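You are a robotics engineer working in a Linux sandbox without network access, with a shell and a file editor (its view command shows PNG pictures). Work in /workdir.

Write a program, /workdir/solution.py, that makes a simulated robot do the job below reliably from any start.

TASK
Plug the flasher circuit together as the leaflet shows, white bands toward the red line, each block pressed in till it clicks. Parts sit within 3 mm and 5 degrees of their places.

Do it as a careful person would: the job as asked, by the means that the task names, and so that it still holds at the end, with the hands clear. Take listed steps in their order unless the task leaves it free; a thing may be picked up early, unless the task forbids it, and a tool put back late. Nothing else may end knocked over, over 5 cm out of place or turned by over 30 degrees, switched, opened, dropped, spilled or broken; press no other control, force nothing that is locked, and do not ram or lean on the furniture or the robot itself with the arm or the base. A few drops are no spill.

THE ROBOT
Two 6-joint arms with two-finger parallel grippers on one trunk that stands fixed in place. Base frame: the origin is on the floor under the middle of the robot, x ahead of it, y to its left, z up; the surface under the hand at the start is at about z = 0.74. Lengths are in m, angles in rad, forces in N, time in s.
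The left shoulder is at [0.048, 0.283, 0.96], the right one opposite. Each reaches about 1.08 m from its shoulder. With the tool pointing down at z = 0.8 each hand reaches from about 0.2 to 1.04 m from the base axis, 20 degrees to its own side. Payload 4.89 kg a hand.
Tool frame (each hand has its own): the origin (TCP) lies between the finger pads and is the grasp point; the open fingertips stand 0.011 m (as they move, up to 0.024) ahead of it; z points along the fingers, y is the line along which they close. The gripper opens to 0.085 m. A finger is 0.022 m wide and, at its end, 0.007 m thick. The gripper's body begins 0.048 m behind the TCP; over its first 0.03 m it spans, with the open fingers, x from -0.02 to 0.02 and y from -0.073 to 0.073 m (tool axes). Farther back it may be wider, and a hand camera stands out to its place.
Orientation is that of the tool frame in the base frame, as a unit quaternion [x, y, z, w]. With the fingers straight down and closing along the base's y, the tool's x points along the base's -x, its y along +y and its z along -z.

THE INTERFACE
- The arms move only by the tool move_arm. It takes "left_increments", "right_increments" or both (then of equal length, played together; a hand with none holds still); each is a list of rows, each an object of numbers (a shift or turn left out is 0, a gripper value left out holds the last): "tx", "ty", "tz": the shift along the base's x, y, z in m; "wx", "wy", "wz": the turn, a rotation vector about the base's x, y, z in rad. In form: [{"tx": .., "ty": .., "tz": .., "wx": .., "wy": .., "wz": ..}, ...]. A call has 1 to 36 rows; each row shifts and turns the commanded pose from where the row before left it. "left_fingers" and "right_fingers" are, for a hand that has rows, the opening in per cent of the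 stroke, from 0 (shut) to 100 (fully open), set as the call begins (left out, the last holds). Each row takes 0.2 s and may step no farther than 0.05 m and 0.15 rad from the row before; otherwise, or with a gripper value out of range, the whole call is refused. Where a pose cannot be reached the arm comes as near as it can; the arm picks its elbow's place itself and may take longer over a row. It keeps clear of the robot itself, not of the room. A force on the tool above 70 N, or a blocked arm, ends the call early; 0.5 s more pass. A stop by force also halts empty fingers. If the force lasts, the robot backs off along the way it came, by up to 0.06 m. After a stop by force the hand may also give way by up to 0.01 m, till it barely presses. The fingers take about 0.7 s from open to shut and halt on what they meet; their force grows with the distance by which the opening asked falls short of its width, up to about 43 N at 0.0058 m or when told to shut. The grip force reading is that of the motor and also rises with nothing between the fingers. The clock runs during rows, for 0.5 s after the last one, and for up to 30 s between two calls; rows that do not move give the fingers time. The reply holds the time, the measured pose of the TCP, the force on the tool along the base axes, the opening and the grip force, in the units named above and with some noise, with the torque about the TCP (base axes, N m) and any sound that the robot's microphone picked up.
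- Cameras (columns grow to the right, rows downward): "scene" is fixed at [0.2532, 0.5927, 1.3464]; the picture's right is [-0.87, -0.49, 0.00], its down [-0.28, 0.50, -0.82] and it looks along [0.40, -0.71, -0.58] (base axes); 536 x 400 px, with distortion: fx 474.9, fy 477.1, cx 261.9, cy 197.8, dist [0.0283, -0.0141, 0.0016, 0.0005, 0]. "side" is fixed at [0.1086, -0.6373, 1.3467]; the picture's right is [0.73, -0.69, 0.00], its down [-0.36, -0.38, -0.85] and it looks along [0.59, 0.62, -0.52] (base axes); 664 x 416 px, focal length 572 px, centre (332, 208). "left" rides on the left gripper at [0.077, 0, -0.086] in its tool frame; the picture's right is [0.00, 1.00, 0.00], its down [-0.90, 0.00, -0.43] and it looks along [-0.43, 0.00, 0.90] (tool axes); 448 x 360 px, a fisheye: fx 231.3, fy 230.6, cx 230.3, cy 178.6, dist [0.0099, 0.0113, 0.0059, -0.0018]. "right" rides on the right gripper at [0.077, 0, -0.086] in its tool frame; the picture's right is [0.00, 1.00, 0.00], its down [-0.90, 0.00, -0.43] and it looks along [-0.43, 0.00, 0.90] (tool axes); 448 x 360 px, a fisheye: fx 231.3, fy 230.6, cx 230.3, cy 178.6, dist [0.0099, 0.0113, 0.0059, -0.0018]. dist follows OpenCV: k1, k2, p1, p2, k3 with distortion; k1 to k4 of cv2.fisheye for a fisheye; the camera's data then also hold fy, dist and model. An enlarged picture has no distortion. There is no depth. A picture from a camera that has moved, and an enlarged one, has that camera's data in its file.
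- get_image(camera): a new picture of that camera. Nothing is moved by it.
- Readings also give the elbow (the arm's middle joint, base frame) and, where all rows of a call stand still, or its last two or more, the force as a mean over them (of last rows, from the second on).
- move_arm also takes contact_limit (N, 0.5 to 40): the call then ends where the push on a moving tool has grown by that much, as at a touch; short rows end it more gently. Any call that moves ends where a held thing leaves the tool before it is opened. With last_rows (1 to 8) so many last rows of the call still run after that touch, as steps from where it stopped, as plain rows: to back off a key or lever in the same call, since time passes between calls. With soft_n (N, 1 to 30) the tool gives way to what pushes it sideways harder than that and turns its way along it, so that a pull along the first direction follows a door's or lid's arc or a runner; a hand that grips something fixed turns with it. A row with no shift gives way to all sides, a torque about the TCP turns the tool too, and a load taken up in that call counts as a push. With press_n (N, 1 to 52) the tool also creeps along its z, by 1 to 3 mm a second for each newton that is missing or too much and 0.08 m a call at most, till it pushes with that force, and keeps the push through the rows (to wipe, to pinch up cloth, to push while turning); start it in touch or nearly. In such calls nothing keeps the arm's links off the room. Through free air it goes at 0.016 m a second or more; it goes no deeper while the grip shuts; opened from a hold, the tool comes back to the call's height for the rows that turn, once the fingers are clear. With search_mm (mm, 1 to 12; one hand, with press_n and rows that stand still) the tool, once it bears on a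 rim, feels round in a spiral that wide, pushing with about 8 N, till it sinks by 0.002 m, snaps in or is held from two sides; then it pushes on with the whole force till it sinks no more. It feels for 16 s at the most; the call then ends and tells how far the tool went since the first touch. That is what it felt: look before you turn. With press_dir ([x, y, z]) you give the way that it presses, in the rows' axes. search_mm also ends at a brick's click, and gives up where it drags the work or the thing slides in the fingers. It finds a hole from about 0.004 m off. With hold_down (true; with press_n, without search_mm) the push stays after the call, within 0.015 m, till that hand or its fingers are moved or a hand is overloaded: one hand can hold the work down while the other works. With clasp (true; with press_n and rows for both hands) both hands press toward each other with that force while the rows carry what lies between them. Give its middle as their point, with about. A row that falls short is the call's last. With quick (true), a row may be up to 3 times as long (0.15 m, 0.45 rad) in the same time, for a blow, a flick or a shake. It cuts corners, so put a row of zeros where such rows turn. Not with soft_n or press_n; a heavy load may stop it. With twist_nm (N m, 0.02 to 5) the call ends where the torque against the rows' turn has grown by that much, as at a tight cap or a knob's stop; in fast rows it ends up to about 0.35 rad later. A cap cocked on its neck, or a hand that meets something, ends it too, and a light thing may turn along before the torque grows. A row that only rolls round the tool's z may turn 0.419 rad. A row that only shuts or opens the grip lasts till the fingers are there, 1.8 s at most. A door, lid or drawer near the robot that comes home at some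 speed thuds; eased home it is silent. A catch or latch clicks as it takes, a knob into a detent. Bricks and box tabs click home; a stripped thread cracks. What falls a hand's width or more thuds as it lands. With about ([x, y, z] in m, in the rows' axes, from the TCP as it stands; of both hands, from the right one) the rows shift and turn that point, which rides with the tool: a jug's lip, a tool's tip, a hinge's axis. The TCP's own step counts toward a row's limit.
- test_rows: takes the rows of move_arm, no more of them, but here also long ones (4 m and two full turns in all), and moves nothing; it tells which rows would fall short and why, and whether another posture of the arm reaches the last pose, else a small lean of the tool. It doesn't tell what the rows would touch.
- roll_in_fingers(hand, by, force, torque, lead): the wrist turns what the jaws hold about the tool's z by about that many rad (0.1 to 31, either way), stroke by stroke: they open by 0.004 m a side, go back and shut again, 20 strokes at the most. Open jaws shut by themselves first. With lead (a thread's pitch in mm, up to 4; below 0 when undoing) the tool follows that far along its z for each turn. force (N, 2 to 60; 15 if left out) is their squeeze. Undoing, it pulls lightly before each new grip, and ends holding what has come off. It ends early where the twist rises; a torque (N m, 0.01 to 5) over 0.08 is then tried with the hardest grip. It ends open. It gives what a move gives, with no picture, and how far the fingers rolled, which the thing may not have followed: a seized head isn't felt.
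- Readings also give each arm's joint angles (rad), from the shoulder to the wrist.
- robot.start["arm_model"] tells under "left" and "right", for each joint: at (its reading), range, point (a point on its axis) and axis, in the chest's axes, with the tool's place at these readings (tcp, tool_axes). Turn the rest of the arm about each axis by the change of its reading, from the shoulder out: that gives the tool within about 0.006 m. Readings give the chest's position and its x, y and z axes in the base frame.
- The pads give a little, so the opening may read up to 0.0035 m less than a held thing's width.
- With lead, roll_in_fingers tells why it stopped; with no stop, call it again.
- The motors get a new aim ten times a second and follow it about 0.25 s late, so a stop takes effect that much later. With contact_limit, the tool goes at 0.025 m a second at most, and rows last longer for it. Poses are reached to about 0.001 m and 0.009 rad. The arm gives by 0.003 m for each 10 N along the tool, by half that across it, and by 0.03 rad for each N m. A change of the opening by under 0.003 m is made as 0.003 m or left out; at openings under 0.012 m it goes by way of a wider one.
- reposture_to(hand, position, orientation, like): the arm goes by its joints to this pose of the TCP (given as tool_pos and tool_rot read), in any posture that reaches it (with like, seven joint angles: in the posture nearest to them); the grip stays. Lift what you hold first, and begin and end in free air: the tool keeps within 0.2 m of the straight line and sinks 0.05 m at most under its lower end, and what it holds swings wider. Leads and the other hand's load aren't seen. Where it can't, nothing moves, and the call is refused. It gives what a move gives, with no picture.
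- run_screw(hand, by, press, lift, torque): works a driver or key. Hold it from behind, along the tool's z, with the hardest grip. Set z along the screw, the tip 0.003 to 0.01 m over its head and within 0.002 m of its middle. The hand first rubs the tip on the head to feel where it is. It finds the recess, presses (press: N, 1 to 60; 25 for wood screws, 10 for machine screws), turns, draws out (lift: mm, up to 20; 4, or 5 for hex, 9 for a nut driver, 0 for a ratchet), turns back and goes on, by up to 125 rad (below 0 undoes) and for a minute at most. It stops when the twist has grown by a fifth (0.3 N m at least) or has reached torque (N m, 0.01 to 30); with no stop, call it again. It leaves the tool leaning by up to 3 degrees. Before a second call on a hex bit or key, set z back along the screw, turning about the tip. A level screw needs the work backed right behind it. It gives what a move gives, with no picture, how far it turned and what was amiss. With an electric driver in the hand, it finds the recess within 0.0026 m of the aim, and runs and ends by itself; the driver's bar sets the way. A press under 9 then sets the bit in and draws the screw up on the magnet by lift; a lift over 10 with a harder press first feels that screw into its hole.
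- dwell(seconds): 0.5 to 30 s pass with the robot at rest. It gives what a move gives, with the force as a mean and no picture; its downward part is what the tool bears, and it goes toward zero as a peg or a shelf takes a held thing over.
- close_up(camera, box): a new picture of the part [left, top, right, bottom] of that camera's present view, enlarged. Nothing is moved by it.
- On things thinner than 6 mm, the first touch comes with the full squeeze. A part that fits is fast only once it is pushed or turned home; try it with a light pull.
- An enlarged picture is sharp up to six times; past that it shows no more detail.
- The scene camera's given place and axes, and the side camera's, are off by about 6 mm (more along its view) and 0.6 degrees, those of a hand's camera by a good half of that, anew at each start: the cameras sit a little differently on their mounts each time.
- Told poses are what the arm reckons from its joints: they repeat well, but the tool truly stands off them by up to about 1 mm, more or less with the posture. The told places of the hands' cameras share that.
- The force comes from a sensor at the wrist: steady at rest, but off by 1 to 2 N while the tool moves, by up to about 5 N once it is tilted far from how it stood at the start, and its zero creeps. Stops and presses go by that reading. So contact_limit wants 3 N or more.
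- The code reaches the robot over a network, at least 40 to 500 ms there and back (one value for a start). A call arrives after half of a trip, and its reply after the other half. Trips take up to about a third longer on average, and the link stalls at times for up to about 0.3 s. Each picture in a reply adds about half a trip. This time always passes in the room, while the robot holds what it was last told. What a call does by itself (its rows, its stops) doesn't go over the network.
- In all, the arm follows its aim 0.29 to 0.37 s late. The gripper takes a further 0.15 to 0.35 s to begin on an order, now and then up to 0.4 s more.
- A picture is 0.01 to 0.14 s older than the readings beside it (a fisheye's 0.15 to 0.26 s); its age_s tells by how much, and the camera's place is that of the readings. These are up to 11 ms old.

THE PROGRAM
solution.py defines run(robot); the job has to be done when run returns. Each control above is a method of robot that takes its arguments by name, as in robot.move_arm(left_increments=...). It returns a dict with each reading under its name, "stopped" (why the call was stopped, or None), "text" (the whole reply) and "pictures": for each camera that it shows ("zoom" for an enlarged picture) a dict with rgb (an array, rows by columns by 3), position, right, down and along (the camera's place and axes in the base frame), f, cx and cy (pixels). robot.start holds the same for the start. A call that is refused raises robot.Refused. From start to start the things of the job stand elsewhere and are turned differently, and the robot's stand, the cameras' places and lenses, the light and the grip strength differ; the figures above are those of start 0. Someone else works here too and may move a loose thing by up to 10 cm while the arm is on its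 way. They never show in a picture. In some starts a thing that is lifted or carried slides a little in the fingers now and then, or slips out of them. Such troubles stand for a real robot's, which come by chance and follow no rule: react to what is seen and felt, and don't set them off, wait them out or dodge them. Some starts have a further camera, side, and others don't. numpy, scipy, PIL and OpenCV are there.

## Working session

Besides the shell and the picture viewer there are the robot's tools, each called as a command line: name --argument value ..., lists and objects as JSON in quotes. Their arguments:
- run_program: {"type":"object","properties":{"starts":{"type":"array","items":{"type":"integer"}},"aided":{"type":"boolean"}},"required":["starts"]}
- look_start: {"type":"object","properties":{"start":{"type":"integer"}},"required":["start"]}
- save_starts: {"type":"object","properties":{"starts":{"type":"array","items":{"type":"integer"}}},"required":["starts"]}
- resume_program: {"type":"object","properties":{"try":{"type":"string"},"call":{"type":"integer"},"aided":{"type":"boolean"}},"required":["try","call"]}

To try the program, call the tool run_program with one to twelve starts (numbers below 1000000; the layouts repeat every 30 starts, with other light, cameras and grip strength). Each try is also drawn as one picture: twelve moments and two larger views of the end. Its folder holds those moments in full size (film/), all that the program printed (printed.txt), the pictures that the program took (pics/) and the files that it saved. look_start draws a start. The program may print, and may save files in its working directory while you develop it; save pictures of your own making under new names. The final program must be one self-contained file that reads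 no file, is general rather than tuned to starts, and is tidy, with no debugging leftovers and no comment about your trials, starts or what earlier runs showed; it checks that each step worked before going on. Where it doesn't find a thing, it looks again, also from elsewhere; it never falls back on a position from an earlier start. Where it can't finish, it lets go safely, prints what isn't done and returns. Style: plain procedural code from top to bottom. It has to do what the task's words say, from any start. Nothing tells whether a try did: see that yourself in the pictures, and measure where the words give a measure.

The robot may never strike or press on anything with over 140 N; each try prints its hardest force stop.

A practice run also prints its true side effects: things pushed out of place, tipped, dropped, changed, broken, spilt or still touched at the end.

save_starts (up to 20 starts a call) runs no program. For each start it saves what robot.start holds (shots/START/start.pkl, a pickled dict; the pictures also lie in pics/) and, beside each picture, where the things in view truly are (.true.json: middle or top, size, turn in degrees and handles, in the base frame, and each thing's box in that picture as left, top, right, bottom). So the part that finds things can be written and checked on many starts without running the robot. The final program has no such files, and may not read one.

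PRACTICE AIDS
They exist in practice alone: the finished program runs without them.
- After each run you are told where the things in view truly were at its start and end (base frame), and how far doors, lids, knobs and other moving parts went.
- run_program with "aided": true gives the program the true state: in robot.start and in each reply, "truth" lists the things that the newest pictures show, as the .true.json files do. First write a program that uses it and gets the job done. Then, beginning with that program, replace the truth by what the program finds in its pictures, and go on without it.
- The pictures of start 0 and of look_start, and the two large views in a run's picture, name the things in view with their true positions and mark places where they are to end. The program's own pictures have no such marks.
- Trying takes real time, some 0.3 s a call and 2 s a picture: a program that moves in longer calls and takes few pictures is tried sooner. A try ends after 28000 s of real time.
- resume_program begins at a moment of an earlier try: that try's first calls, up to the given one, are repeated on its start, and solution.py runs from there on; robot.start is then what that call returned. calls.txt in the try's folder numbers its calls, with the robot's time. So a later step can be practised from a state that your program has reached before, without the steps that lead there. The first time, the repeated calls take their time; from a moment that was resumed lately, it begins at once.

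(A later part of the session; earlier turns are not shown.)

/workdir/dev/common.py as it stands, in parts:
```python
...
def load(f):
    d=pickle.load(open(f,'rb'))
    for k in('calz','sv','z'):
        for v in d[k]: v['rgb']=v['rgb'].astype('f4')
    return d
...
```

```bash
cd /workdir && cat src/40_survey.py src/50_plan.py
```

```text
# ---------------------------------------------------------------- what lies where

def standing_box(top, size):
    """The box of that size whose top face has its middle at the pose top."""
    return shifted(top, -UP * size[2] / 2), size / 2


def supports(job):
    return [standing_box(job["panel"], PANEL_SIZE)] + [standing_box(top, HOLDER_SIZE) for top in job["holders"]]


def known_blocks(job):
    """The loose blocks and those that are plugged in."""
    return job["blocks"] + [{"kind": kind, "pose": job["panel"] @ seat} for kind, seat in job["plugged"].values()]


def obstacles(job, but=None):
    """Boxes round everything that stands on the table, but for one block."""
    posts = [(job["panel"] @ pose_of((*post, 7 * MM)), np.full(3, 7 * MM)) for post in POSTS]
    blocks = [box for block in known_blocks(job) if block is not but for box in block_boxes(block["kind"], block["pose"])]
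    return supports(job) + posts + blocks


def forget(job, block):
    job["blocks"] = [other for other in job["blocks"] if other is not block]


def loose(job, kind):
    return [block for block in job["blocks"] if block["kind"] == kind]


def outline_distance(box, point):
    """Signed distance of the point from an upright box, seen from above."""
    return box_distance((box[0], np.r_[box[1][:2], 1.0]), point)


def refine_holder(view, top):
    half, prior = np.r_[HOLDER_SIZE[:2] / 2, 0], top
    normals = np.repeat([[1, 0, 0], [0, 1, 0], [-1, 0, 0], [0, -1, 0]], 25, 0)
    tangents = np.cross(UP, normals)
    points = (normals + tangents * np.tile(np.linspace(-0.95, 0.95, 25), 4)[:, None]) * half
    for reach in np.array([8, 5, 3, 2]) * MM:
        match = match_edges(view, top, points, tangents, normals, reach)
        match["weights"] *= in_sight(view, to_base(top, points))
        top = fit_pose([match], top, prior, [0.01, 0.01, 1e-4, 1e-3, 1e-3, 0.05], reach / 4)
    return top


def track_holders(job, view):
    """Notes the places of the wooden holders that the view shows whole."""
    eye = view["pose"][:3, 3]
    origin = flat_pose(eye[0] - 0.3, eye[1] - 0.3, job["table"] + HOLDER_SIZE[2], 0)
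    wood, valid = plan_view(view, colour_map(job, view, "wood"), origin, (600, 600), MM)
    wood = cv2.morphologyEx(np.uint8((wood > 0.5) & valid), cv2.MORPH_OPEN, np.ones((7, 7)))
    for contour in cv2.findContours(wood, cv2.RETR_EXTERNAL, cv2.CHAIN_APPROX_SIMPLE)[0]:
        a, b, c, _ = cv2.boxPoints(cv2.minAreaRect(contour))[:, ::-1] * MM
        long, short = sorted((b - a, c - b), key=np.linalg.norm, reverse=True)
        excess = np.linalg.norm([long, short], axis=1) + MM - HOLDER_SIZE[:2]
        if excess.min() < -3 * MM or excess.max() > 12 * MM or cv2.contourArea(contour) * MM ** 2 < 0.7 * HOLDER_SIZE[:2].prod():
            continue
        top = origin @ flat_pose(*(a + c) / 2, 0, np.arctan2(long[1], long[0]))
        job["holders"] = [other for other in job["holders"] if apart(other, top) > 0.12] + [refine_holder(view, top)]


def find_leaflet(job, views):
    """Notes the leaflet as a box, from the edge that its foot makes with the green mat behind the panel."""
    step, best = 4 * MM, 0.0
    ahead, aside, count = spread(0.1, 0.3, 2 * MM), spread(-0.4, 0.4, step), round(CARD_WIDTH / step)
    images = [cv2.GaussianBlur(view["rgb"] / job["white"][view["hand"]], (0, 0), 0.8) for view in views]
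    greens = [np.float32((image[..., 1] - image[..., 0]) / (image.mean(-1) + 6)) for image in images]
    for yaw in np.radians(np.arange(-21, 22, 1.5)):
        origin = flat_pose(*job["panel"][:2, 3], job["table"], yaw)
        points = to_base(origin, grid(ahead, aside, [0]))
        total, seen_by = np.zeros((2, len(ahead), len(aside)))
        for view, green in zip(views, greens):
            seen = in_sight(view, points, supports(job)[:1]).reshape(total.shape)
            total += seen * sample(green, project(view, points).reshape(*total.shape, 2))
            seen_by += seen
        mean, seen = total / np.maximum(seen_by, 1), np.minimum(seen_by[:-4], seen_by[4:]) > 0
        edge = seen * (np.clip((mean[:-4] - mean[4:]) / 0.2, 0, 1) - 0.25)
        sums = np.cumsum(edge, 1)
        _, score, _, (column, row) = cv2.minMaxLoc((sums[:, count:] - sums[:, :-count]) / count)
        if score > max(best, 0.12):
            foot = origin @ pose_of((ahead[row + 2], aside[column] + (CARD_WIDTH + step) / 2, 0), turn((0, CARD_LEAN, 0)))
            half = np.array([0.1, CARD_WIDTH, CARD_HEIGHT]) / 2
            best, job["leaflet"] = score, (foot @ pose_of(half * [1, 0, 1]), half)
    return best


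def colour_spots(job, view):
    """Kinds and places of the patches of colour under the camera that may be blocks, the largest first."""
    eye, step, spots = view["pose"][:3, 3], 2 * MM, []
    origin = flat_pose(eye[0] - 0.25, eye[1] - 0.25, job["table"] + 0.015, 0)
    for kind in KINDS:
        colour, valid = plan_view(view, colour_map(job, view, kind), origin, (250, 250), step)
        patch, around = (cv2.GaussianBlur(colour * valid, (0, 0), blur) for blur in (1.0 if kind == "lamp" else 3.5, 14))
        for cell in np.argwhere((patch > 0.3) & (patch > 2.2 * around) & (patch == cv2.dilate(patch, np.ones((13, 13))))):
            spots.append((patch[tuple(cell)] - (kind == "lamp"), kind, to_base(origin, np.r_[cell * step, 0])))
    return [(kind, spot) for _, kind, spot in sorted(spots, key=lambda entry: -entry[0])
            if unit(eye - spot)[2] > 0.8 and in_sight(view, spot + grid([-0.02, 0.02], [-0.02, 0.02], [0])).all()]


def explained(job, view, kind, spot):
    """Whether a patch of colour belongs to a known block or to one of the panel's posts."""
    boxes = [(job["panel"] @ pose_of((*post, 7 * MM)), np.full(3, 7 * MM)) for post in POSTS]
    for block in known_blocks(job):
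        if block["kind"] == kind or kind == "lamp" and block["kind"] == "capacitor":
            boxes += block_boxes(block["kind"], block["pose"])
    eye = view["pose"][:3, 3]
    return any(hidden_by((pose, half + 2 * MM), eye, spot + 0.1 * (spot - eye)) for pose, half in boxes)


def resting_poses(job, kind, view, spot):
    """The poses in which a block may rest so that the view shows its colour at the spot."""
    eye, anchor = view["pose"][:3, 3], part_box(kind)[0][:3, 3] * (kind == "lamp")
    gaps = {job["table"] + 2 * box[1][2]: gap for box in supports(job) if (gap := outline_distance(box, spot)) < 0.02}
    levels = set(gaps) | ({job["table"]} if min(gaps.values(), default=0) > -0.01 else set())
    stances = [(turn((-np.pi / 2, 0, 0)), HALF_WIDTH), (turn((0, np.pi / 2, 0)), HALF_LENGTH[kind]), (np.eye(3), HALF_HEIGHT + PIN_LENGTH)]
    if kind in BANDED:
        stances += [(turn((np.pi / 2, 0, 0)), HALF_WIDTH), (turn((0, -np.pi / 2, 0)), HALF_LENGTH[kind])]
    rests = [(axes, level + height) for level in levels for axes, height in stances]
    rests += [(np.eye(3), level + HALF_HEIGHT) for level in levels if level > job["table"]]
    poses = []
    for (axes, height), yaw in itertools.product(rests, np.radians(np.arange(0, 360, 5))):
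        offset = turn(UP * yaw) @ axes @ anchor
        seen_at = eye + (spot - eye) * (height + offset[2] - eye[2]) / (spot[2] - eye[2])
        poses.append(pose_of(seen_at - offset, turn(UP * yaw) @ axes))
    return poses


def resting_sigma(pose):
    """How far a resting block may be off a guess: little in height and lean."""
    upward = np.abs(pose[2, :3]) > 0.7
    return np.r_[np.where(upward, 1.0 * MM, 5 * MM), np.where(upward, 0.1, 0.01)]


def identify(job, hand, kind, spot):
    """Takes a closer look at a spot of colour; notes the block there and returns it, or None."""
    view = close_view(job, hand, spot, 0.05)
    if view is None:
        return None
    reach = 5 * MM if kind == "lamp" else 15 * MM
    shifts = grid(spread(-reach, reach, 1.25 * MM), spread(-reach, reach, 1.25 * MM), [0])
    pose = fit_block(job, kind, [view], resting_poses(job, kind, view, spot), shifts, resting_sigma)
    if pose is None or any(apart(pose, job["panel"] @ seat) < 12 * MM for _, seat in job["plugged"].values()):
        return None
    block = {"kind": kind, "pose": pose, "view": view}
    job["blocks"] = [other for other in job["blocks"] if apart(other["pose"], pose) > 16 * MM] + [block]
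    return block


def scan(job, hand):
    """Notes the holders and any new blocks under the hand's camera."""
    view, misses = wide_view(job, hand), dict.fromkeys(KINDS, 0)
    track_holders(job, view)
    for kind, spot in colour_spots(job, view):
        if misses[kind] < 2 and not explained(job, view, kind, spot):
            misses[kind] += identify(job, hand, kind, spot) is None


def survey(job):
    """Scans the table round the panel with both hands; each further survey looks from other places."""
    back, outward, yaw = ((0, 0, 0), (0.05, 0.11, 0.5), (0.02, 0.05, -0.5))[job["surveys"] % 3]
    job["surveys"] += 1
    x, y = job["panel"][:2, 3]
    for hand in HANDS:
        park(job, OTHER[hand])
        for ahead, aside in ((-0.08, 0.12), (0.03, 0.12), (0.13, 0.12), (0.13, 0.33), (0.03, 0.33), (-0.08, 0.33)):
            pose = tool_pose((x + ahead - back, y + SIDE[hand] * (aside + outward * np.sign(aside - 0.2)), job["table"] + 0.19), yaw)
            if solve_joints(job, hand, pose) is not None and not move(job, {hand: pose}):
                scan(job, hand)


def inspect(job, block):
    """Looks afresh at a block and round it; returns the block as it now lies, or None if it is not there."""
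    forget(job, block)
    kind, middle = block["kind"], block["pose"][:3, 3]
    spot = to_base(block["pose"], part_box(kind)[0][:3, 3] * (kind == "lamp"))
    hand, others = "left" if middle[1] > 0 else "right", len(loose(job, kind))
    park(job, OTHER[hand])
    for yaw in (0, 1.2 * SIDE[hand]):
        if travel(job, hand, tool_pose(middle + UP * 0.15, yaw)):
            found = identify(job, hand, kind, spot)
            scan(job, hand)
            if found is not None or len(loose(job, kind)) > others:
                return found
    return None
# ---------------------------------------------------------------- planning

@functools.cache
def holds(kind, style):
    """Poses of a block in the tool's frame: held from the "top", by its "ends", or from one "side"."""
    closing, approach, depth = {"top": (1, 2, 17.5 * MM), "ends": (0, 1, 18.5 * MM),
                                "side": (1, 0, HALF_LENGTH[kind] + 11 * MM)}[style]
    return [pose_of((0, 0, depth), axes) for axes in Rotation.create_group("O").as_matrix().round()
            if axes[1, closing] and axes[2, approach] and axes[2, 2] < 1]


def grip_size(kind, hold):
    return 2 * body_half(kind)[np.abs(hold[1, :3]).argmax()]


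def tool_for(pose, hold):
    """Where the tool is when it has that hold of a block at the pose."""
    return pose @ np.linalg.inv(hold)


@functools.cache
def finger_points(opening):
    return box_points(finger_boxes(np.eye(4), opening), 4 * MM)


def room(job, points, boxes):
    """How far the points stay from the boxes, up to 2 cm; nothing if they touch the table."""
    points = points[points[:, 2] < job["table"] + 0.08]
    if len(points) == 0:
        return 0.02
    middle = points.mean(0)
    reach = np.linalg.norm(points - middle, axis=1).max() + 0.02
    gaps = [box_distance(box, points).min() for box in boxes if box_distance(box, middle) < reach]
    return min(gaps + [0.02]) if points[:, 2].min() > job["table"] + MM else 0.0


def reachable(job, hand, pose, distance):
    """Whether the hand can be at the pose and at that distance back from it."""
    return all(solve_joints(job, hand, backed(pose, back)) is not None for back in (0, distance))


def effort(hand, pose):
    """Less for a tool that is upright, on its own side, and has its camera away from the leaflet."""
    return -SIDE[hand] * pose[1, 3] + 0.05 * pose[0, 0] + (1 + pose[2, 2])


def grasps(job, block):
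    """The ways in which a hand can close on the block where it lies, the best first."""
    kind, boxes, found = block["kind"], obstacles(job, block), []
    for style in ("top", "ends", "side"):
        for hold, offset, slack in itertools.product(holds(kind, style), (0, -3 * MM, 3 * MM), (12 * MM, 7 * MM)):
            hold = shifted(hold, (offset, 0, 0))
            pose, opening = tool_for(block["pose"], hold), grip_size(kind, hold) + slack
            if pose[2, 2] > -0.7 or offset and style != "ends":
                continue
            gap = room(job, to_base(pose, finger_points(opening)), boxes)
            cost = 10 * (abs(offset) - slack) - 80 * min(gap, 3.5 * MM)
            found += [{"kind": kind, "hand": hand, "style": style, "hold": hold, "opening": opening, "cost": cost + effort(hand, pose)}
                      for hand in HANDS if gap > job["margin"] and reachable(job, hand, pose, 0.1)]
    return sorted(found, key=lambda grasp: grasp["cost"])


def choose_seat(job, hand, kind, hold, sockets):
    """The cost, socket and seat in the panel's frame that suit a held block best, or None."""
    options = []
    for socket, flip in itertools.product(sockets, (0,) if kind in BANDED else (0, np.pi)):
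        seat = socket_seat(socket) @ flat_pose(0, 0, 0, flip)
        pose = tool_for(job["panel"] @ seat, hold)
        if reachable(job, hand, pose, 0.05):
            options.append((effort(hand, pose), socket, seat))
    return min(options, key=lambda option: option[0], default=None)


def meeting_pose(job, giver, hold, yaw):
    """A block's pose over the panel, with its top toward the taker and both hands leaning by 45 degrees."""
    top, along = (turn(UP * yaw) @ unit(np.array([0, -SIDE[giver], rise])) for rise in (1.0, -1.0))
    y = along * np.sign(hold[2, 1])
    return pose_of(job["panel"][:3, 3] + UP * 0.08, np.c_[np.cross(y, top), y, top])


def meetings(job, giver, given_holds, taken_holds):
    """The cost, the block's pose and the two holds for each way in which the hands can meet at a block."""
    found = []
    for yaw, given, taken in itertools.product((0, 0.4, -0.4), given_holds, taken_holds):
        meeting = meeting_pose(job, giver, given, yaw)
        giving, taking = tool_for(meeting, given), tool_for(meeting, taken)
        if reachable(job, giver, giving, 0.06) and reachable(job, OTHER[giver], taking, 0.1):
            found.append((abs(yaw) + 0.02 * taking[0, 0], meeting, given, taken))
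    return sorted(found, key=lambda option: option[0])


def choose_meeting(job, giver, kind, hold, sockets):
    """The cost, the block's pose and the taker's hold for a hand-over that leads to a socket, or None."""
    options = [(cost + seat[0], meeting, taken) for cost, meeting, _, taken in meetings(job, giver, [hold], holds(kind, "top"))
               if (seat := choose_seat(job, OTHER[giver], kind, taken, sockets))]
    return min(options, key=lambda option: option[0], default=None)


def choose_grasp(job, block, sockets):
    """The best grasp from which the block can go on into a socket, else one to lay it elsewhere, or None."""
    options = grasps(job, block)
    for grasp in options:
        onward = {"top": choose_seat, "ends": choose_meeting}.get(grasp["style"])
        if onward and onward(job, grasp["hand"], block["kind"], grasp["hold"], sockets):
            return grasp
    return options[0] if options else None


def choose_rest(job, load):
    """The tool's pose for setting a held block down on the panel's bare part so that it ends on its side."""
    hand, kind, hold = load["hand"], load["kind"], load["hold"]
    lean, boxes, options = {"top": 0.45, "ends": 0.0, "side": 0.7}[load["style"]], obstacles(job)[1:], []
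    for x, yaw in itertools.product((0, -0.035, 0.035), np.arange(8) * np.pi / 4):
        pose = tool_pose((0, 0, 0), yaw) @ pose_of(axes=turn((lean, 0, 0)))
        body = box_points(block_boxes(kind, pose @ hold), 4 * MM)
        offset = to_base(job["panel"], np.array([x, -0.068, 0])) - np.r_[body[:, :2].mean(0), body[:, 2].min()]
        pose = shifted(pose, offset)
        if reachable(job, hand, pose, 0.06):
            gap = room(job, np.r_[body + offset, to_base(pose, finger_points(grip_size(kind, hold) + 8 * MM))], boxes)
            options.append((effort(hand, pose) + 5 * abs(x) - 80 * min(gap, 0.012), pose))
    return min(options, key=lambda option: option[0], default=(0, None))[1]


def choose_drag(job, block):
    """The hand, its pose and the shortest free shift that leave room to grasp a lying block, or None."""
    kind, pose, boxes = block["kind"], block["pose"], obstacles(job, block)
    hold = min(holds(kind, "ends"), key=lambda hold: tool_for(pose, hold)[2, 2])
    body = box_points(block_boxes(kind, pose), 3 * MM)
    body = body[body[:, 2] > pose[2, 3] - 3 * MM]
    fingers = to_base(tool_for(pose, hold), finger_points(grip_size(kind, hold) + 12 * MM))
    hand = "left" if pose[1, 3] > 0 else "right"
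    top = pose[:3, 3] + UP * (np.abs(pose[2, :3]) @ body_half(kind) + FINGERTIP)
    presses = [tool_pose(top, wrap(2 * yaw_of(pose)) / 2 + yaw) for yaw in (0, -np.pi / 2, np.pi / 2)]
    presses = [press for press in presses if reachable(job, hand, press, 0.05)]
    press = max(presses, key=lambda press: room(job, to_base(press, finger_points(0)), boxes), default=None)
    if press is None:
        return None
    moving = np.r_[body, to_base(press, finger_points(0))]
    least, front = min(room(job, moving, boxes) - 0.5 * MM, MM), min(pose[0, 3], job["panel"][0, 3] - 0.15)
    ways = [turn(UP * yaw)[0] for yaw in yaw_of(pose) + np.arange(24) * np.pi / 12]
    for distance in spread(6 * MM, 0.12, 6 * MM):
        ways = [way for way in ways if room(job, moving + way * distance, boxes) > least and pose[0, 3] + way[0] * distance >= front]
        gaps = [room(job, fingers + way * distance, boxes) for way in ways]
        if max(gaps, default=0) > job["margin"] + 5 * MM:
            return hand, press, ways[np.argmax(gaps)] * (distance + 3 * MM)
    return None
```

```bash
cd /workdir && cat src/60_handle.py src/70_main.py
```

```text
# ---------------------------------------------------------------- handling

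def holding(job, load):
    return -4 * MM < width(job, load["hand"]) - grip_size(load["kind"], load["hold"]) < 2 * MM


def held_pose(job, load):
    return tool(job, load["hand"]) @ load["hold"]


def twins(kind, pose):
    """The pose and those half turns of it that leave a block's body as it is and not upside down."""
    axes = ((0, 0, 0), (1, 0, 0), (0, 1, 0), (0, 0, 1)) if kind in BANDED else ((0, 0, 0), (1, 0, 0))
    poses = [pose @ pose_of(axes=turn(np.pi * np.array(axis))) for axis in axes]
    return [twin for twin in poses if twin[2, 2] > -0.7]


def image_shifts(view, pose, reach):
    """Shifts of the pose across the camera's line of sight."""
    sight = unit(pose[:3, 3] - view["pose"][:3, 3])
    right = unit(np.cross(view["pose"][:3, 1], sight))
    steps = spread(-reach, reach, 0.8 * MM)
    return grid(steps, steps) @ np.array([right, np.cross(sight, right)])


def measure_held(job, load, viewer):
    """Measures with the viewer's camera how a block sits in the hand; returns whether it was seen there."""
    hand, kind, hold = load["hand"], load["kind"], load["hold"]
    view = close_view(job, viewer, held_pose(job, load)[:3, 3], 0.035) if holding(job, load) else None
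    if view is None:
        return False
    holder = view["tool"] if viewer == hand else tool(job, hand)
    covers = [] if viewer == hand else finger_boxes(holder, width(job, hand))
    if viewer == hand and load["style"] == "top":
        # Seen end on, the block shows only its place between the pads and how far it has slid out.
        turns, sigma = [hold[:3, :3]], np.r_[0.2 * MM, MM, 3 * MM, np.full(3, 0.003)]
        shifts = grid([0], spread(-2.4 * MM, 2.4 * MM, 0.8 * MM), spread(-8 * MM, 16 * MM, 0.8 * MM)) @ holder[:3, :3].T
    else:
        square = min(holds(kind, load["style"]), key=lambda other: -np.trace(other.T @ hold))[:3, :3]
        turns = [turn((0, swing, 0)) @ square for swing in spread(-0.6, 0.6, 0.06)]
        sigma = np.r_[np.full(3, 3 * MM), np.where(np.abs(square[1]) > 0.7, 0.1, 0.003)]
        shifts = image_shifts(view, holder @ hold, 12 * MM)
    flips = (0, np.pi) if kind in BANDED else (0,)
    poses = [holder @ pose_of(hold[:3, 3], axes @ turn(UP * flip)) for axes in turns for flip in flips]
    pose = fit_block(job, kind, [view], poses, shifts, lambda _: sigma, covers)
    if pose is not None:
        load["hold"] = np.linalg.inv(holder) @ pose
    return pose is not None


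def close_on(job, load, goal):
    """Goes gently to the goal and shuts the fingers; returns whether they hold the block, else backs out."""
    hand, start, opening = load["hand"], tool(job, load["hand"]), width(job, load["hand"])
    move(job, {hand: backed(goal, 0.028)})
    if not move(job, {hand: goal}, contact_limit=5.0) or apart(goal, tool(job, hand)) < 2 * MM:
        set_fingers(job, hand, 0)
        if holding(job, load):
            return True
        set_fingers(job, hand, max(opening, width(job, hand) + 6 * MM))
    move(job, {hand: start})
    return False


def pick_up(job, block, load):
    """Measures the block from close by, closes on it and lifts it; returns whether the fingers got it."""
    hand, kind, hold = load["hand"], load["kind"], load["hold"]
    park(job, OTHER[hand])
    set_fingers(job, hand, load["opening"])
    above = backed(tool_for(block["pose"], hold), 0.045)
    view = close_view(job, hand, block["pose"][:3, 3], 0.035) if travel(job, hand, above) else None
    if view is None:
        return False
    views = [view, block["view"]] if block["view"]["hand"] == hand else [view]
    pose = fit_block(job, kind, views, twins(kind, block["pose"]), image_shifts(view, block["pose"], 4 * MM),
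                     lambda guess: resting_sigma(guess) * 3)
    if pose is None or np.linalg.norm(rotvec(pose.T @ block["pose"])) > 0.25:
        return False
    goal = tool_for(pose, hold)
    if goal[2, 2] < -np.cos(0.05):
        goal = tool_pose(goal[:3, 3], yaw_and_tilt(goal)[0])
    if not close_on(job, load, goal):
        job["margin"] += MM
        return False
    forget(job, block)
    move(job, {hand: backed(goal, 0.02)}, contact_limit=30.0)
    move(job, {hand: above})
    return True


def hand_over(job, load, sockets):
    """Passes a block that is held by its ends to the other hand; returns whether that hand has it."""
    giver, taker, kind = load["hand"], OTHER[load["hand"]], load["kind"]
    for measured in (False, True):
        choice = choose_meeting(job, giver, kind, load["hold"], sockets)
        if choice is None or not travel(job, giver, tool_for(choice[1], load["hold"])):
            return False
        if not measured and not measure_held(job, load, giver):
            return False
    taken = {"kind": kind, "hand": taker, "style": "top", "hold": choice[2]}
    goal, expected, pose = tool_for(choice[1], taken["hold"]), held_pose(job, load), None
    set_fingers(job, taker, 0.03)
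    if travel(job, taker, backed(goal, 0.1)) and not move(job, {taker: backed(goal, 0.05)}) and holding(job, load):
        view, sigma = close_view(job, taker, expected[:3, 3], 0.035), np.r_[np.full(3, 1.5 * MM), np.full(3, 0.01)]
        pose = fit_block(job, kind, [view], [expected], image_shifts(view, expected, 6 * MM), lambda _: sigma,
                         finger_boxes(tool(job, giver), width(job, giver)))
    if pose is None or not close_on(job, taken, tool_for(pose, taken["hold"])):
        move(job, {taker: backed(tool(job, taker), 0.06)})
        park(job, taker)
        return False
    set_fingers(job, giver, grip_size(kind, load["hold"]) + 14 * MM)
    move(job, {giver: backed(tool(job, giver), 0.06)})
    load.update(taken)
    measure_held(job, load, giver)
    park(job, giver)
    return True


def show(job, load):
    """Holds a block, gripped from the top, broadside to the other hand's camera to measure its swing."""
    hand, viewer = load["hand"], OTHER[load["hand"]]
    for _, meeting, facing, _ in meetings(job, viewer, holds(load["kind"], "ends"), [load["hold"]])[:1]:
        if holding(job, load) and travel(job, hand, tool_for(meeting, load["hold"])) and travel(job, viewer, backed(tool_for(meeting, facing), 0.06)):
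            measure_held(job, load, viewer)
    park(job, viewer)


def sight_panel(job, hand, covers=()):
    """Brings the panel's pose up to date from where the hand is; returns whether it was there."""
    view = wide_view(job, hand)
    covers = [*covers, *(box for block in known_blocks(job) for box in block_boxes(block["kind"], block["pose"]))]
    pose, agreeing, _ = refine_panel(view, job["panel"], covers=covers)
    there = agreeing > max(40, 0.55 * in_sight(view, to_base(pose, panel_probes()[0]), covers).sum())
    if there:
        job["panel"] = flat_pose(*pose[:3, 3], yaw_of(pose))
    return there


def line_up(job, load, seat):
    """Brings the pins just over their holes; returns whether the camera shows them there."""
    hand, kind = load["hand"], load["kind"]
    for tolerance in np.linspace(0.5, 1.5, 6) * MM:
        goal = tool_for(shifted(job["panel"] @ seat, UP * (PIN_LENGTH + 4 * MM)), load["hold"])
        near = apart(goal, tool(job, hand)) < 0.03 and np.linalg.norm(rotvec(goal.T @ tool(job, hand))) < 0.3
        if near:
            move(job, {hand: goal})
        elif not travel(job, hand, shifted(goal, UP * 0.02)):
            return False
        if not measure_held(job, load, hand):
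            return False
        if not sight_panel(job, hand, block_boxes(kind, held_pose(job, load))):
            find_panel(job, [hand])
            continue
        error = np.linalg.inv(job["panel"] @ seat) @ held_pose(job, load)
        tips = to_base(error, np.array([0, 0, -HALF_HEIGHT - PIN_LENGTH]))
        if near and np.linalg.norm(tips[:2]) < tolerance and np.linalg.norm(rotvec(error)) < 0.03:
            return True
    return False


def press_home(job, load, seat):
    """Slides the pins in, feeling for the holes if they meet a rim, and presses; returns whether it clicked."""
    hand, home = load["hand"], tool_for(job["panel"] @ seat, load["hold"])
    move(job, {hand: shifted(home, UP * 2 * MM)}, contact_limit=8.0)
    for push, may_feel in ((22.0, True), (30.0, False), (38.0, False)):
        on_rim = tool(job, hand)[2, 3] - home[2, 3] > 7 * MM
        if job["reading"].get("heard") or not holding(job, load) or on_rim and not may_feel:
            break
        play(job, {hand: still(8)}, press_n=push, press_dir=[0.0, 0.0, -1.0], **({"search_mm": 4.0} if on_rim else {}))
    return "snap" in str(job["reading"].get("heard"))


def let_go(job, load):
    set_fingers(job, load["hand"], grip_size(load["kind"], load["hold"]) + 10 * MM)
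    move(job, {load["hand"]: backed(tool(job, load["hand"]), 0.05)})


def is_seated(job, hand, kind, seat):
    """Whether the hand's camera shows, from one of three sides, such a block in the seat, the right way round."""
    home, start = job["panel"] @ seat, tool(job, hand)
    covers = [box for block in known_blocks(job) for box in block_boxes(block["kind"], block["pose"])]
    for yaw in (0, 0.8, -0.8):
        travel(job, hand, tool_pose(start[:3, 3], yaw_and_tilt(start)[0] + yaw))
        view = close_view(job, hand, home[:3, 3], 0.035)
        pose = fit_block(job, kind, [view], twins(kind, home), image_shifts(view, home, 4 * MM), resting_sigma, covers)
        if pose is not None and apart(pose, home) < 3 * MM and np.linalg.norm(rotvec(home.T @ pose)) < np.radians(5):
            return True
    return False


def note_plugged(job, hand, kind, name, seat):
    """Checks a block that has clicked and notes it as plugged in, unless it is seen lying beside its socket."""
    seated = is_seated(job, hand, kind, seat)
    job["plugged"][name] = kind, seat
    if not seated:
        scan(job, hand)
        if any(apart(block["pose"], job["panel"] @ seat) < 0.06 for block in loose(job, kind)):
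            del job["plugged"][name]
        else:
            print(f"{name} clicked home, but the camera could not confirm its place.")
    return name in job["plugged"]


def plug_in(job, load, sockets):
    """Presses the held block into one of the sockets and lets go; returns whether it is home."""
    hand, kind = load["hand"], load["kind"]
    for attempt in range(3):
        if attempt > 0:
            show(job, load)
        choice = choose_seat(job, hand, kind, load["hold"], sockets)
        if choice is None or not holding(job, load):
            return False
        _, socket, seat = choice
        if line_up(job, load, seat):
            above = tool(job, hand)
            if press_home(job, load, seat):
                let_go(job, load)
                return note_plugged(job, hand, kind, socket[0], seat)
            move(job, {hand: above}, contact_limit=30.0)
    return False


def put_down(job, load):
    """Lays the held block on the panel's bare part, from where it can be taken anew."""
    hand, rest = load["hand"], choose_rest(job, load)
    if rest is not None and travel(job, hand, shifted(rest, UP * 0.02)):
        move(job, {hand: shifted(rest, -UP * 3 * MM)}, contact_limit=3.0)
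    let_go(job, load)
    if travel(job, hand, tool_pose(tool(job, hand)[:3, 3] * [1, 1, 0] + UP * (job["table"] + 0.17))):
        scan(job, hand)


def drag_clear(job, block):
    """Slides a lying block away from what is in the fingers' way, with the shut fingertips on its face."""
    choice = choose_drag(job, block)
    if choice is None:
        return
    hand, press, shift = choice
    park(job, OTHER[hand])
    set_fingers(job, hand, 0)
    if travel(job, hand, backed(press, 0.015)):
        move(job, {hand: backed(press, -4 * MM)}, contact_limit=3.0)
        if apart(press, tool(job, hand)) < 3 * MM:
            poses = [shifted(press, s * shift) for s in spread(0, 1, 3 * MM / np.linalg.norm(shift))]
            play(job, {hand: still(2) + rows_along(poses) + still(1)}, press_n=5.0)
            block["pose"] = shifted(block["pose"], shift)
        move(job, {hand: backed(tool(job, hand), 0.04)})
    set_fingers(job, hand, 0.045)
# ---------------------------------------------------------------- the job

def work_on(job, kind, sockets):
    """Takes one step toward filling one of the sockets: finds a block, frees it, or plugs it in."""
    if not loose(job, kind):
        survey(job)
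        return
    block = inspect(job, max(loose(job, kind), key=lambda block: block["pose"][2, 3]))
    if block is None:
        return
    load = choose_grasp(job, block, sockets)
    if load is None:
        drag_clear(job, block)
        return
    if not pick_up(job, block, load):
        return
    if load["style"] == "top":
        show(job, load)
    for _ in range(2):
        if load["style"] == "ends" and holding(job, load):
            hand_over(job, load, sockets)
    if load["style"] == "top" and plug_in(job, load, sockets):
        return
    if holding(job, load):
        put_down(job, load)
    else:
        set_fingers(job, load["hand"], 0.045)
        survey(job)


def empty(job, sockets):
    return [socket for socket in sockets if socket[0] not in job["plugged"]]


def run(robot):
    job = start_job(robot)
    if not find_panel(job) or not all(calibrate(job, hand) for hand in HANDS):
        print("Nothing is plugged in: the panel was not found.")
        return
    for kind, sockets in LEAFLET:
        job["margin"] = 2 * MM
        for _ in range(14):
            if empty(job, sockets):
                work_on(job, kind, empty(job, sockets))
        if empty(job, sockets):
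            break
    for hand in HANDS:
        park(job, hand)
    missing = [socket[0] for _, sockets in LEAFLET for socket in empty(job, sockets)]
    print("Not plugged in: " + ", ".join(missing) if missing else "All blocks are plugged in.")
```

```bash
cd /workdir && cat dev/trace.py dev/common.py dev/sum.sh dev/show.py dev/t18.py dev/t11.py dev/t13.py dev/build.sh; ls runs | tail -20; nproc
```

```text
import pickle, time
_log={'fits':[], 'panels':[]}; _n=[0]; _J={}; _T={}
def _r(a,k=1,s=1e3): return np.round(np.asarray(a,float)*s,k).tolist()
def _pk(v): return dict(v,rgb=v['rgb'].astype('u1'))
def _wrap(name,post):
    f=globals()[name]
    def g(*a,**k):
        r=f(*a,**k); post(r,*a,**k); return r
    globals()[name]=g
_out=open('trace.txt','w')
def _P(*a): print('[%d %.0f]'%(_n[0],_J['job']['reading']['time'] if 'job' in _J else 0),*a,file=_out,flush=True)
class _Robot:
    def __init__(s,r): s._r=r; s.start=r.start; s.Refused=r.Refused
    def __getattr__(s,n):
        f=getattr(s._r,n)
        def g(*a,**k):
            _n[0]+=1; t0=time.time(); r=f(*a,**k); _T[n]=_T.get(n,0)+time.time()-t0
            if n=='move_arm' and (r.get('stopped') or r.get('heard') or 'press_n' in k):
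                h='left' if 'left_increments' in k else 'right'
                _P('  move',h,{x:y for x,y in k.items() if 'incr' not in x},r[h+'_tool_pos'],r[h+'_wrist_force'],r[h+'_gripper_width'],'heard',r.get('heard'),str(r.get('stopped'))[:110])
            return r
        return g
def _fit(r,job,kind,views,poses,shifts,sigma,covers=()):
    import inspect as _i
    who=_i.stack()[2].function
    _log['fits'].append(dict(n=_n[0],who=who,kind=kind,views=[_pk(v) for v in views[:1]],pose=LAST[0],ok=r is not None,guess=poses[len(poses)//2] if len(poses)>4 else poses[0],covers=covers))
    x=''
    if who in('pick_up','hand_over','is_seated'):
        d=np.linalg.inv(poses[0])@LAST[0]; x='d %s %s'%(_r(d[:3,3]),_r(rotvec(d),1,57.3))
    if who=='measure_held':
        hh=_i.stack()[2].frame.f_locals['holder']; d=np.linalg.inv(hh)@LAST[0]; R=d[:3,:3]@d[:3,:3].round().T; x='hold %s %s'%(_r(d[:3,3]),_r(rotvec(R),1,57.3) if abs(np.linalg.det(R)-1)<.01 else d[:3,:3].round(2).tolist())
    if who=='identify': x='%s up %s'%(_r(LAST[0][:3,3],0),_r(LAST[0][2,:3],2,1))
    _P(' fit#%d'%(len(_log['fits'])-1),who,kind,views[0]['hand'],'ok' if r is not None else 'NO',_r(STATS,2,1),_r(LAST[1][:2],0,1),x)
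_wrap('fit_block',_fit)
_wrap('start_job',lambda r,*a:_J.update(job=r))
_wrap('calibrate',lambda r,job,h:_P('calibrate',h,r,_r(job['panel'][:3,3]),_r(yaw_of(job['panel']),2,57.3)))
_wrap('find_panel',lambda r,job,*a:_P('find_panel',r,_r(job['panel'][:3,3])))
_wrap('survey',lambda r,job:_P('survey',sorted(b['kind'] for b in job['blocks']),len(job['holders'])))
_wrap('choose_grasp',lambda r,*a:_P('GRASP',r and (r['kind'],r['hand'],r['style'],_r(r['hold'][:3,3]),_r(r['opening']))))
_wrap('choose_drag',lambda r,*a:_P('DRAG',r and (r[0],_r(r[2]))))
_wrap('sight_panel',lambda r,job,*a:_P(' panel',r,round(_J.get('agree',0)),_J.get('vis'),_r(job['panel'][:3,3]),_r(yaw_of(job['panel']),2,57.3)))
_wrap('refine_panel',lambda r,view,*a,**k:_J.update(agree=r[1],vis=in_sight(view,to_base(r[0],panel_probes()[0]),k.get('covers',())).sum()))
for _f in('pick_up','hand_over','line_up','put_down','close_on'):
    _wrap(_f,lambda r,job,*a,_f=_f:(_f in('put_down',) or not r) and _P(_f.upper(),r,[job['reading'][h+'_gripper_width'] for h in HANDS],[job['reading'][h+'_wrist_force'] for h in HANDS]))
_wrap('press_home',lambda r,job,load,seat:_P('PRESS',r,_r(held_pose(job,load)[:3,3]-(job['panel']@seat)[:3,3])))
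_wrap('plug_in',lambda r,job,*a:_P('PLUG',r,list(job['plugged'])))
_run=run
def run(robot):
    t=time.time()
    try: _run(_Robot(robot))
    finally:
        _log['job']={k:v for k,v in _J['job'].items() if k not in('robot','blocks')}
        pickle.dump(_log,open('log.pkl','wb')); print('real',round(time.time()-t),'cpu',round(time.process_time()),'calls',_n[0],{k:round(v) for k,v in _T.items()})
import sys,glob,pickle,json,time,os
src=''.join(open(f).read()+'\n\n' for f in sorted(glob.glob('/workdir/src/[0-9]*.py')))
exec(compile(src,'all_src','exec'))
np.set_printoptions(precision=4,suppress=True,linewidth=170)
def truth(s):
    T={}
    for f in glob.glob(f'/workdir/shots/{s%30}/pics/*.true.json'):
        for t in json.load(open(f))['things']: T[(t['name'],tuple(t['centre']))]=t
    return list(T.values())
def load(f):
    d=pickle.load(open(f,'rb'))
    for k in('calz','sv','z'):
        for v in d[k]: v['rgb']=v['rgb'].astype('f4')
    return d
def old_job(f):
    d=load(f)
    job={'panel':d['panel'],'calibration':{h:{'offset':np.zeros(3),'told_mount':d['mount'][h],'mount':d['mount'][h]} for h in HANDS},'white':{}}
    for h in HANDS:
        vs=[v for v in d['calz'] if v['hand']==h]; ts=[v['tool'] for v in vs]
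        P,mis=solve_calibration(job,h,vs,ts); job['panel']=P
        job['white'][h]=panel_white(place_view(job,vs[0]),P)
        print(h,P[:3,3],mis*1e3,job['calibration'][h]['mount'][:3,3]*1e3,job['calibration'][h]['offset']*1e3,job['white'][h])
    job['table']=P[2,3]-PANEL_SIZE[2]
    for k in('calz','sv','z'):
        for v in d[k]: place_view(job,v)
    return job,d
def tile(ims,n,out,sc=1):
    ims=[np.clip(i,0,255).astype('u1') for i in ims]
    if sc!=1: ims=[cv2.resize(i,None,fx=sc,fy=sc,interpolation=cv2.INTER_AREA if sc<1 else cv2.INTER_CUBIC) for i in ims]
    H=max(i.shape[0] for i in ims);W=max(i.shape[1] for i in ims)
    ims=[np.pad(i,((0,H-i.shape[0]),(0,W-i.shape[1]),(0,0))) for i in ims]
    while len(ims)%n: ims.append(ims[0]*0)
    cv2.imwrite(out,np.vstack([np.hstack(ims[i:i+n]) for i in range(0,len(ims),n)])[:,:,::-1])
def draw(view,kind,pose,covers=(),match=None,sc=1,txt=''):
    im=np.clip(view['rgb'],0,255).astype('u1').copy()
    if sc!=1: im=cv2.resize(im,None,fx=sc,fy=sc,interpolation=cv2.INTER_CUBIC)
    if pose is not None:
        p,t,n,so=visible_edges(kind,pose,view,covers)
        for u,s in zip(project(view,to_base(pose,p)),so):
            cv2.circle(im,tuple(int(round(((a+.5)*sc-.5)*16)) for a in u),16,[(255,0,255),(0,255,255),(255,0,0),(0,255,0)][s],-1,cv2.LINE_AA,4)
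    if txt: cv2.putText(im,txt,(3,16),0,0.55,(255,255,0),1,cv2.LINE_AA)
    return im
def new_job(s,run='009'):
    d=pickle.load(open(f'/workdir/runs/{run}_start{s}/data.pkl','rb'))
    for k in('sv','z'):
        for v in d[k]: v['rgb']=v['rgb'].astype('f4')
    for v in d['sv']+d['z']: place_view(d['job'],v)
    return d['job'],d
def all_jobs():
    out={}
    for s in(3,4,9,12,19,22,28,11): out[s]=new_job(s)
    for s in(0,14):
        job,d=old_job(f'/workdir/runs/008_start{s}/data.pkl'); out[s]=(job,d)
    return out
#!/bin/bash
# unusual events of runs
for d in "$@"; do echo "== $d"; grep -v "identify\|panel True\|fit#.* ok \|PLUG True\|calibrate.*True\|find_panel True\|GRASP (.*'ends', \[0.0, 0.0, 18.5\], \(44\|50\).0\|GRASP (.*'top', \[0.0, 0.0, 17.5\], 30.0\|'press_n': 22.0, 'press_dir': \[0.0, 0.0, -1.0\]}.*snap\|PRESS True" $d/trace.txt | sed -e "s/'press_dir': \[0.0, 0.0, -1.0\]//" -e "s/\(survey\) .*\]/\1/" | cut -c1-${W:-150}; done
import sys; exec(open('/workdir/dev/common.py').read())
L=pickle.load(open(sys.argv[1]+'/log.pkl','rb'))
ims=[]
for i in map(int,sys.argv[4:]):
    f=L['fits'][i]; v=dict(f['views'][0]); v['rgb']=v['rgb'].astype('f4')
    ims.append(draw(v,f['kind'],f['pose'],f['covers'],txt='#%d %s %s'%(i,f['who'],f['ok'])))
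tile(ims,int(sys.argv[2]),'/workdir/v/show.png',float(sys.argv[3]))
exec(open('dev/common.py').read())
J=pickle.load(open('/tmp/J.pkl','rb')); ims=[]
def wire(im,v,box,col,sc=1):
    c=grid([-1],[-1,1],[-1,1])*box[1]
    for i,j in itertools.combinations(range(4),2):
        if (c[i]!=c[j]).sum()==1:
            u=project(v,to_base(box[0],np.linspace(c[i],c[j],12)))*sc
            cv2.polylines(im,[np.int32(u*16)],False,col,1,cv2.LINE_AA,4)
for s,(job,d) in J.items():
    job['holders']=[]; vs=[place_view(job,v) for v in d['sv']]
    t0=time.time(); sc=find_leaflet(job,vs); B,h=job['leaflet']; foot=to_base(B,-h*[1,0,1])
    t=[t for t in truth(s) if t['name']=='leaflet']
    tr=t and (t[0]['centre'][:2]+turn(UP*np.radians(t[0]['yaw']))[:2,1]*-0.0965,t[0]['yaw']+90)
    print(s,len(vs),round(sc,2),foot,np.degrees(yaw_of(B)).round(1),tr,round(time.time()-t0,1))
    v=min(vs,key=lambda v:np.linalg.norm(v['pose'][:2,3]-foot[:2]-[0,0.15])); im=v['rgb'].clip(0,255).astype('u1').copy(); wire(im,v,job['leaflet'],(255,0,0)); ims.append(im)
tile(ims,4,'v/a.png',0.9)
exec(open('dev/common.py').read())
J=pickle.load(open('/tmp/J.pkl','rb'))
for sat in map(float,sys.argv[1:]):
  COLOURS['blue']=(222,17,sat)
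  for s,(job,d) in J.items():
    job['holders']=[]; job['blocks']=[]; job['plugged']={}
    B=[t for t in d['truth'] if t['name'].endswith('block')]; B.sort(key=lambda t:t['name'])
    seen=np.zeros(len(B),int); false=[]
    for v in d['sv']:
        place_view(job,v)
        for k,p in colour_spots(job,v):
            if explained(job,v,k,p): continue
            dd=[np.linalg.norm(p[:2]-t['centre'][:2])+(0 if t['name'].startswith(k) else .0 if k=='lamp' and t['name'].startswith('cap') else 1) for t in B]
            i=np.argmin(dd)
            if dd[i]<0.03: seen[i]+=B[i]['name'].startswith(k)
            else: false.append((k[:3],*(p[:2]-job['panel'][:2,3]).round(2).tolist()))
    print(sat,s,seen,len(false),false)
print([t['name'][:3] for t in B])
exec(open('/workdir/dev/common.py').read())
run=sys.argv[1]
L=pickle.load(open(run+'/log.pkl','rb')); job=L['job']; job['blocks']=[]
for f in sorted(glob.glob(run+'/pics/*_left.json')+glob.glob(run+'/pics/*_right.json')):
    p=json.load(open(f)); p['rgb']=cv2.imread(f[:-5]+'.png')[:,:,::-1]; hand=f.split('_')[-1][:-5]
    if p['position'][2]<0.95 or p['position'][2]>1.1: continue
    v=make_view(job,hand,p)
    sp=colour_spots(job,v)
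    print(os.path.basename(f),[(k[:3],int(s[0]*1e3),int(s[1]*1e3)) for k,s in sp])
#!/bin/bash
cd /workdir; python3 - "$@" <<'P'
import glob,sys
parts=[open(f).read().strip('\n') for f in sorted(glob.glob('src/[0-9]*.py'))+sys.argv[1:]]
open('solution.py','w').write('\n\n\n'.join(parts)+'\n')
P
python3 -c "import ast;ast.parse(open('/workdir/solution.py').read())"
008_start0
008_start14
009_start11
009_start12
009_start19
009_start22
009_start28
009_start3
009_start4
009_start9
010_start12
011_start0
012_start0
012_start3
013_start12
013_start13
013_start14
013_start22
013_start28
013_start4
2
```

```bash
cd /workdir && ls runs/013_start13 shots/13/pics | head -40; W=170 dev/sum.sh runs/013_start13 | head -60; python3 - <<'E'
import json,glob
T={}
for f in glob.glob('/workdir/shots/13/pics/*.true.json'):
    for t in json.load(open(f))['things']: T[(t['name'],tuple(t['centre']))]=t
for t in T.values(): print(t['name'],t['centre'],t.get('size'),t.get('yaw'))
E
```

```text
runs/013_start13:
calls.txt
film
film.png
log.pkl
pics
printed.txt
solution.py
trace.txt

shots/13/pics:
000_left.json
000_left.png
000_left.true.json
000_right.json
000_right.png
000_right.true.json
000_scene.json
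000_scene.png
000_scene.true.json
000_side.json
000_side.png
000_side.true.json
== runs/013_start13
[71 120] survey 2
[74 124] GRASP None
[74 124] DRAG ('right', [14.9, -1.8, 0.0])
[78 132]   move right {'contact_limit': 3.0} [0.6932, -0.1282, 0.7816] [-0.2, 0.9, 1.1] 0.0 heard None stopped in row 2 (right hand): the force on the tool changed by as 
[79 133]   move right {'press_n': 5.0} [0.7074, -0.1296, 0.7815] [-2.6, 1.0, 5.6] 0.0 heard None None
[131 218] GRASP None
[131 218] DRAG ('left', [20.9, -1.9, 0.0])
[135 225]   move left {'contact_limit': 3.0} [0.6905, 0.2489, 0.782] [0.4, 0.0, 0.1] 0.0 heard None stopped in row 2 (left hand): the force on the tool changed by as much
[136 227]   move left {'press_n': 5.0} [0.7116, 0.2467, 0.782] [-2.3, -0.2, 7.4] 0.0 heard None None
[286 459] GRASP None
[286 459] DRAG ('left', [2.8, 26.9, 0.0])
[290 468]   move left {'contact_limit': 3.0} [0.5763, 0.4003, 0.7818] [-0.3, -0.5, 0.2] 0.0 heard None stopped in row 2 (left hand): the force on the tool changed by as m
[291 470]   move left {'press_n': 5.0} [0.579, 0.4267, 0.7818] [0.2, -3.1, 5.1] 0.0 heard None None
[459 732]   move left {'contact_limit': 5.0} [0.8239, 0.3095, 0.8084] [-5.0, -0.9, 2.1] 0.044 heard None stopped in row 1 (left hand): the force on the tool changed by as
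[460 734] CLOSE_ON False [0.0435, 0.0456] [[-0.9, -0.6, -0.5], [-0.4, -0.1, -0.1]]
[460 734] PICK_UP False [0.0435, 0.0456] [[-0.9, -0.6, -0.5], [-0.4, -0.1, -0.1]]
[472 747]   move left {'contact_limit': 5.0} [0.8242, 0.309, 0.8072] [-4.6, -1.9, 2.2] 0.044 heard None stopped in row 1 (left hand): the force on the tool changed by as 
[473 750] CLOSE_ON False [0.0435, 0.0456] [[-1.8, 0.0, 0.2], [-1.1, -0.8, -0.3]]
[473 750] PICK_UP False [0.0435, 0.0456] [[-1.8, 0.0, 0.2], [-1.1, -0.8, -0.3]]
[484 763]   move left {'contact_limit': 5.0} [0.8241, 0.31, 0.8062] [-4.8, -1.8, 0.5] 0.044 heard None stopped in row 1 (left hand): the force on the tool changed by as m
[485 765] CLOSE_ON False [0.044, 0.0456] [[-4.5, -1.0, 0.0], [-0.3, -0.1, -0.5]]
[485 765] PICK_UP False [0.044, 0.0456] [[-4.5, -1.0, 0.0], [-0.3, -0.1, -0.5]]
[497 779]   move left {'contact_limit': 5.0} [0.8243, 0.3096, 0.806] [-4.2, -0.5, 2.0] 0.044 heard None stopped in row 1 (left hand): the force on the tool changed by as 
[498 781] CLOSE_ON False [0.0435, 0.0456] [[-3.1, 0.6, 0.8], [-0.3, -0.2, 0.3]]
[498 781] PICK_UP False [0.0435, 0.0456] [[-3.1, 0.6, 0.8], [-0.3, -0.2, 0.3]]
[510 795]   move left {'contact_limit': 5.0} [0.8245, 0.3096, 0.8055] [-3.9, -2.2, 1.2] 0.044 heard None stopped in row 1 (left hand): the force on the tool changed by as
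[511 798] CLOSE_ON False [0.044, 0.0456] [[-1.2, -1.2, 0.1], [-0.4, -0.2, -0.3]]
[511 798] PICK_UP False [0.044, 0.0456] [[-1.2, -1.2, 0.1], [-0.4, -0.2, -0.3]]
[523 810]   move left {'contact_limit': 5.0} [0.8239, 0.31, 0.8034] [-4.2, -1.0, 0.9] 0.0435 heard None stopped in row 1 (left hand): the force on the tool changed by as 
[524 813] CLOSE_ON False [0.0435, 0.0456] [[-1.1, -0.8, -0.6], [0.0, -0.2, 0.4]]
[524 813] PICK_UP False [0.0435, 0.0456] [[-1.1, -0.8, -0.6], [0.0, -0.2, 0.4]]
[535 825]   move left {'contact_limit': 5.0} [0.8242, 0.31, 0.8032] [-4.2, 0.0, 0.5] 0.044 heard None stopped in row 1 (left hand): the force on the tool changed by as mu
[536 827] CLOSE_ON False [0.0435, 0.0456] [[-0.2, -0.9, -0.6], [-0.2, -0.3, -0.2]]
[536 827] PICK_UP False [0.0435, 0.0456] [[-0.2, -0.9, -0.6], [-0.2, -0.3, -0.2]]
[548 840]   move left {'contact_limit': 5.0} [0.824, 0.3101, 0.8022] [-3.5, -0.9, 0.6] 0.044 heard None stopped in row 1 (left hand): the force on the tool changed by as 
[549 843] CLOSE_ON False [0.0435, 0.0456] [[-0.6, -0.8, 0.2], [-0.2, -0.5, -0.4]]
[549 843] PICK_UP False [0.0435, 0.0456] [[-0.6, -0.8, 0.2], [-0.2, -0.5, -0.4]]
[560 855]   move left {'contact_limit': 5.0} [0.8235, 0.3102, 0.8018] [-3.3, -0.8, 0.9] 0.044 heard None stopped in row 1 (left hand): the force on the tool changed by as
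[561 857] CLOSE_ON False [0.0435, 0.0456] [[-0.6, -1.0, 0.2], [-0.4, 0.0, -0.3]]
[561 857] PICK_UP False [0.0435, 0.0456] [[-0.6, -1.0, 0.2], [-0.4, 0.0, -0.3]]
[573 871]   move left {'contact_limit': 5.0} [0.8235, 0.31, 0.8029] [-5.1, -1.1, 3.6] 0.044 heard None stopped in row 1 (left hand): the force on the tool changed by as m
[574 873] CLOSE_ON False [0.0435, 0.0456] [[-0.6, -0.9, -0.9], [-0.6, 0.0, -0.3]]
[574 873] PICK_UP False [0.0435, 0.0456] [[-0.6, -0.9, -0.9], [-0.6, 0.0, -0.3]]
[586 886]   move left {'contact_limit': 5.0} [0.8238, 0.3105, 0.7998] [-5.3, -0.6, 3.1] 0.044 heard None stopped in row 1 (left hand): the force on the tool changed by as
[587 888] CLOSE_ON False [0.0435, 0.0456] [[0.2, -0.7, 0.1], [-0.8, -0.4, -0.3]]
[587 888] PICK_UP False [0.0435, 0.0456] [[0.2, -0.7, 0.1], [-0.8, -0.4, -0.3]]
[598 900]   move left {'contact_limit': 5.0} [0.8238, 0.3106, 0.8004] [-4.9, -1.6, 2.3] 0.044 heard None stopped in row 1 (left hand): the force on the tool changed by as
[599 902] CLOSE_ON False [0.044, 0.0456] [[-0.4, -1.3, -0.5], [-0.9, -0.1, 0.0]]
[599 902] PICK_UP False [0.044, 0.0456] [[-0.4, -1.3, -0.5], [-0.9, -0.1, 0.0]]
[611 916]   move left {'contact_limit': 5.0} [0.8239, 0.31, 0.7991] [-5.2, 0.0, 1.8] 0.0435 heard None stopped in row 1 (left hand): the force on the tool changed by as m
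[612 918] CLOSE_ON False [0.0435, 0.0456] [[-0.7, -0.6, -0.9], [-0.6, 0.0, -0.1]]
[612 918] PICK_UP False [0.0435, 0.0456] [[-0.7, -0.6, -0.9], [-0.6, 0.0, -0.1]]
plug-in panel [0.617, 0.06, 0.759] [0.264, 0.214, 0.038] -90.0
blue resistor block [0.689, 0.246, 0.749] [0.018, 0.032, 0.041] -115.0
capacitor block [0.823, 0.309, 0.749] [0.032, 0.018, 0.043] 84.0
lamp block [0.578, 0.399, 0.749] [0.018, 0.032, 0.046] -5.0
transistor block [0.681, 0.34, 0.749] [0.018, 0.038, 0.042] -87.0
yellow resistor block [0.728, 0.31, 0.749] [0.018, 0.032, 0.041] 177.0
yellow resistor block [0.443, -0.085, 0.749] [0.018, 0.032, 0.041] -139.0
transistor block [0.52, -0.278, 0.749] [0.018, 0.038, 0.042] -98.0
lamp block [0.474, -0.2, 0.749] [0.018, 0.032, 0.046] 12.0
capacitor block [0.741, -0.223, 0.749] [0.032, 0.018, 0.043] 121.0
blue resistor block [0.692, -0.125, 0.749] [0.018, 0.032, 0.041] 112.0
purple resistor block [0.632, 0.3, 0.765] [0.018, 0.032, 0.041] -90.0
block holder [0.597, 0.3, 0.748] [0.152, 0.128, 0.017] -90.0
purple resistor block [0.562, -0.232, 0.765] [0.018, 0.032, 0.041] -90.0
block holder [0.597, -0.18, 0.748] [0.152, 0.128, 0.017] -90.0
yellow banana plug [0.6, 0.609, 0.746] [0.012, 0.012, 0.056] -90.0
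```

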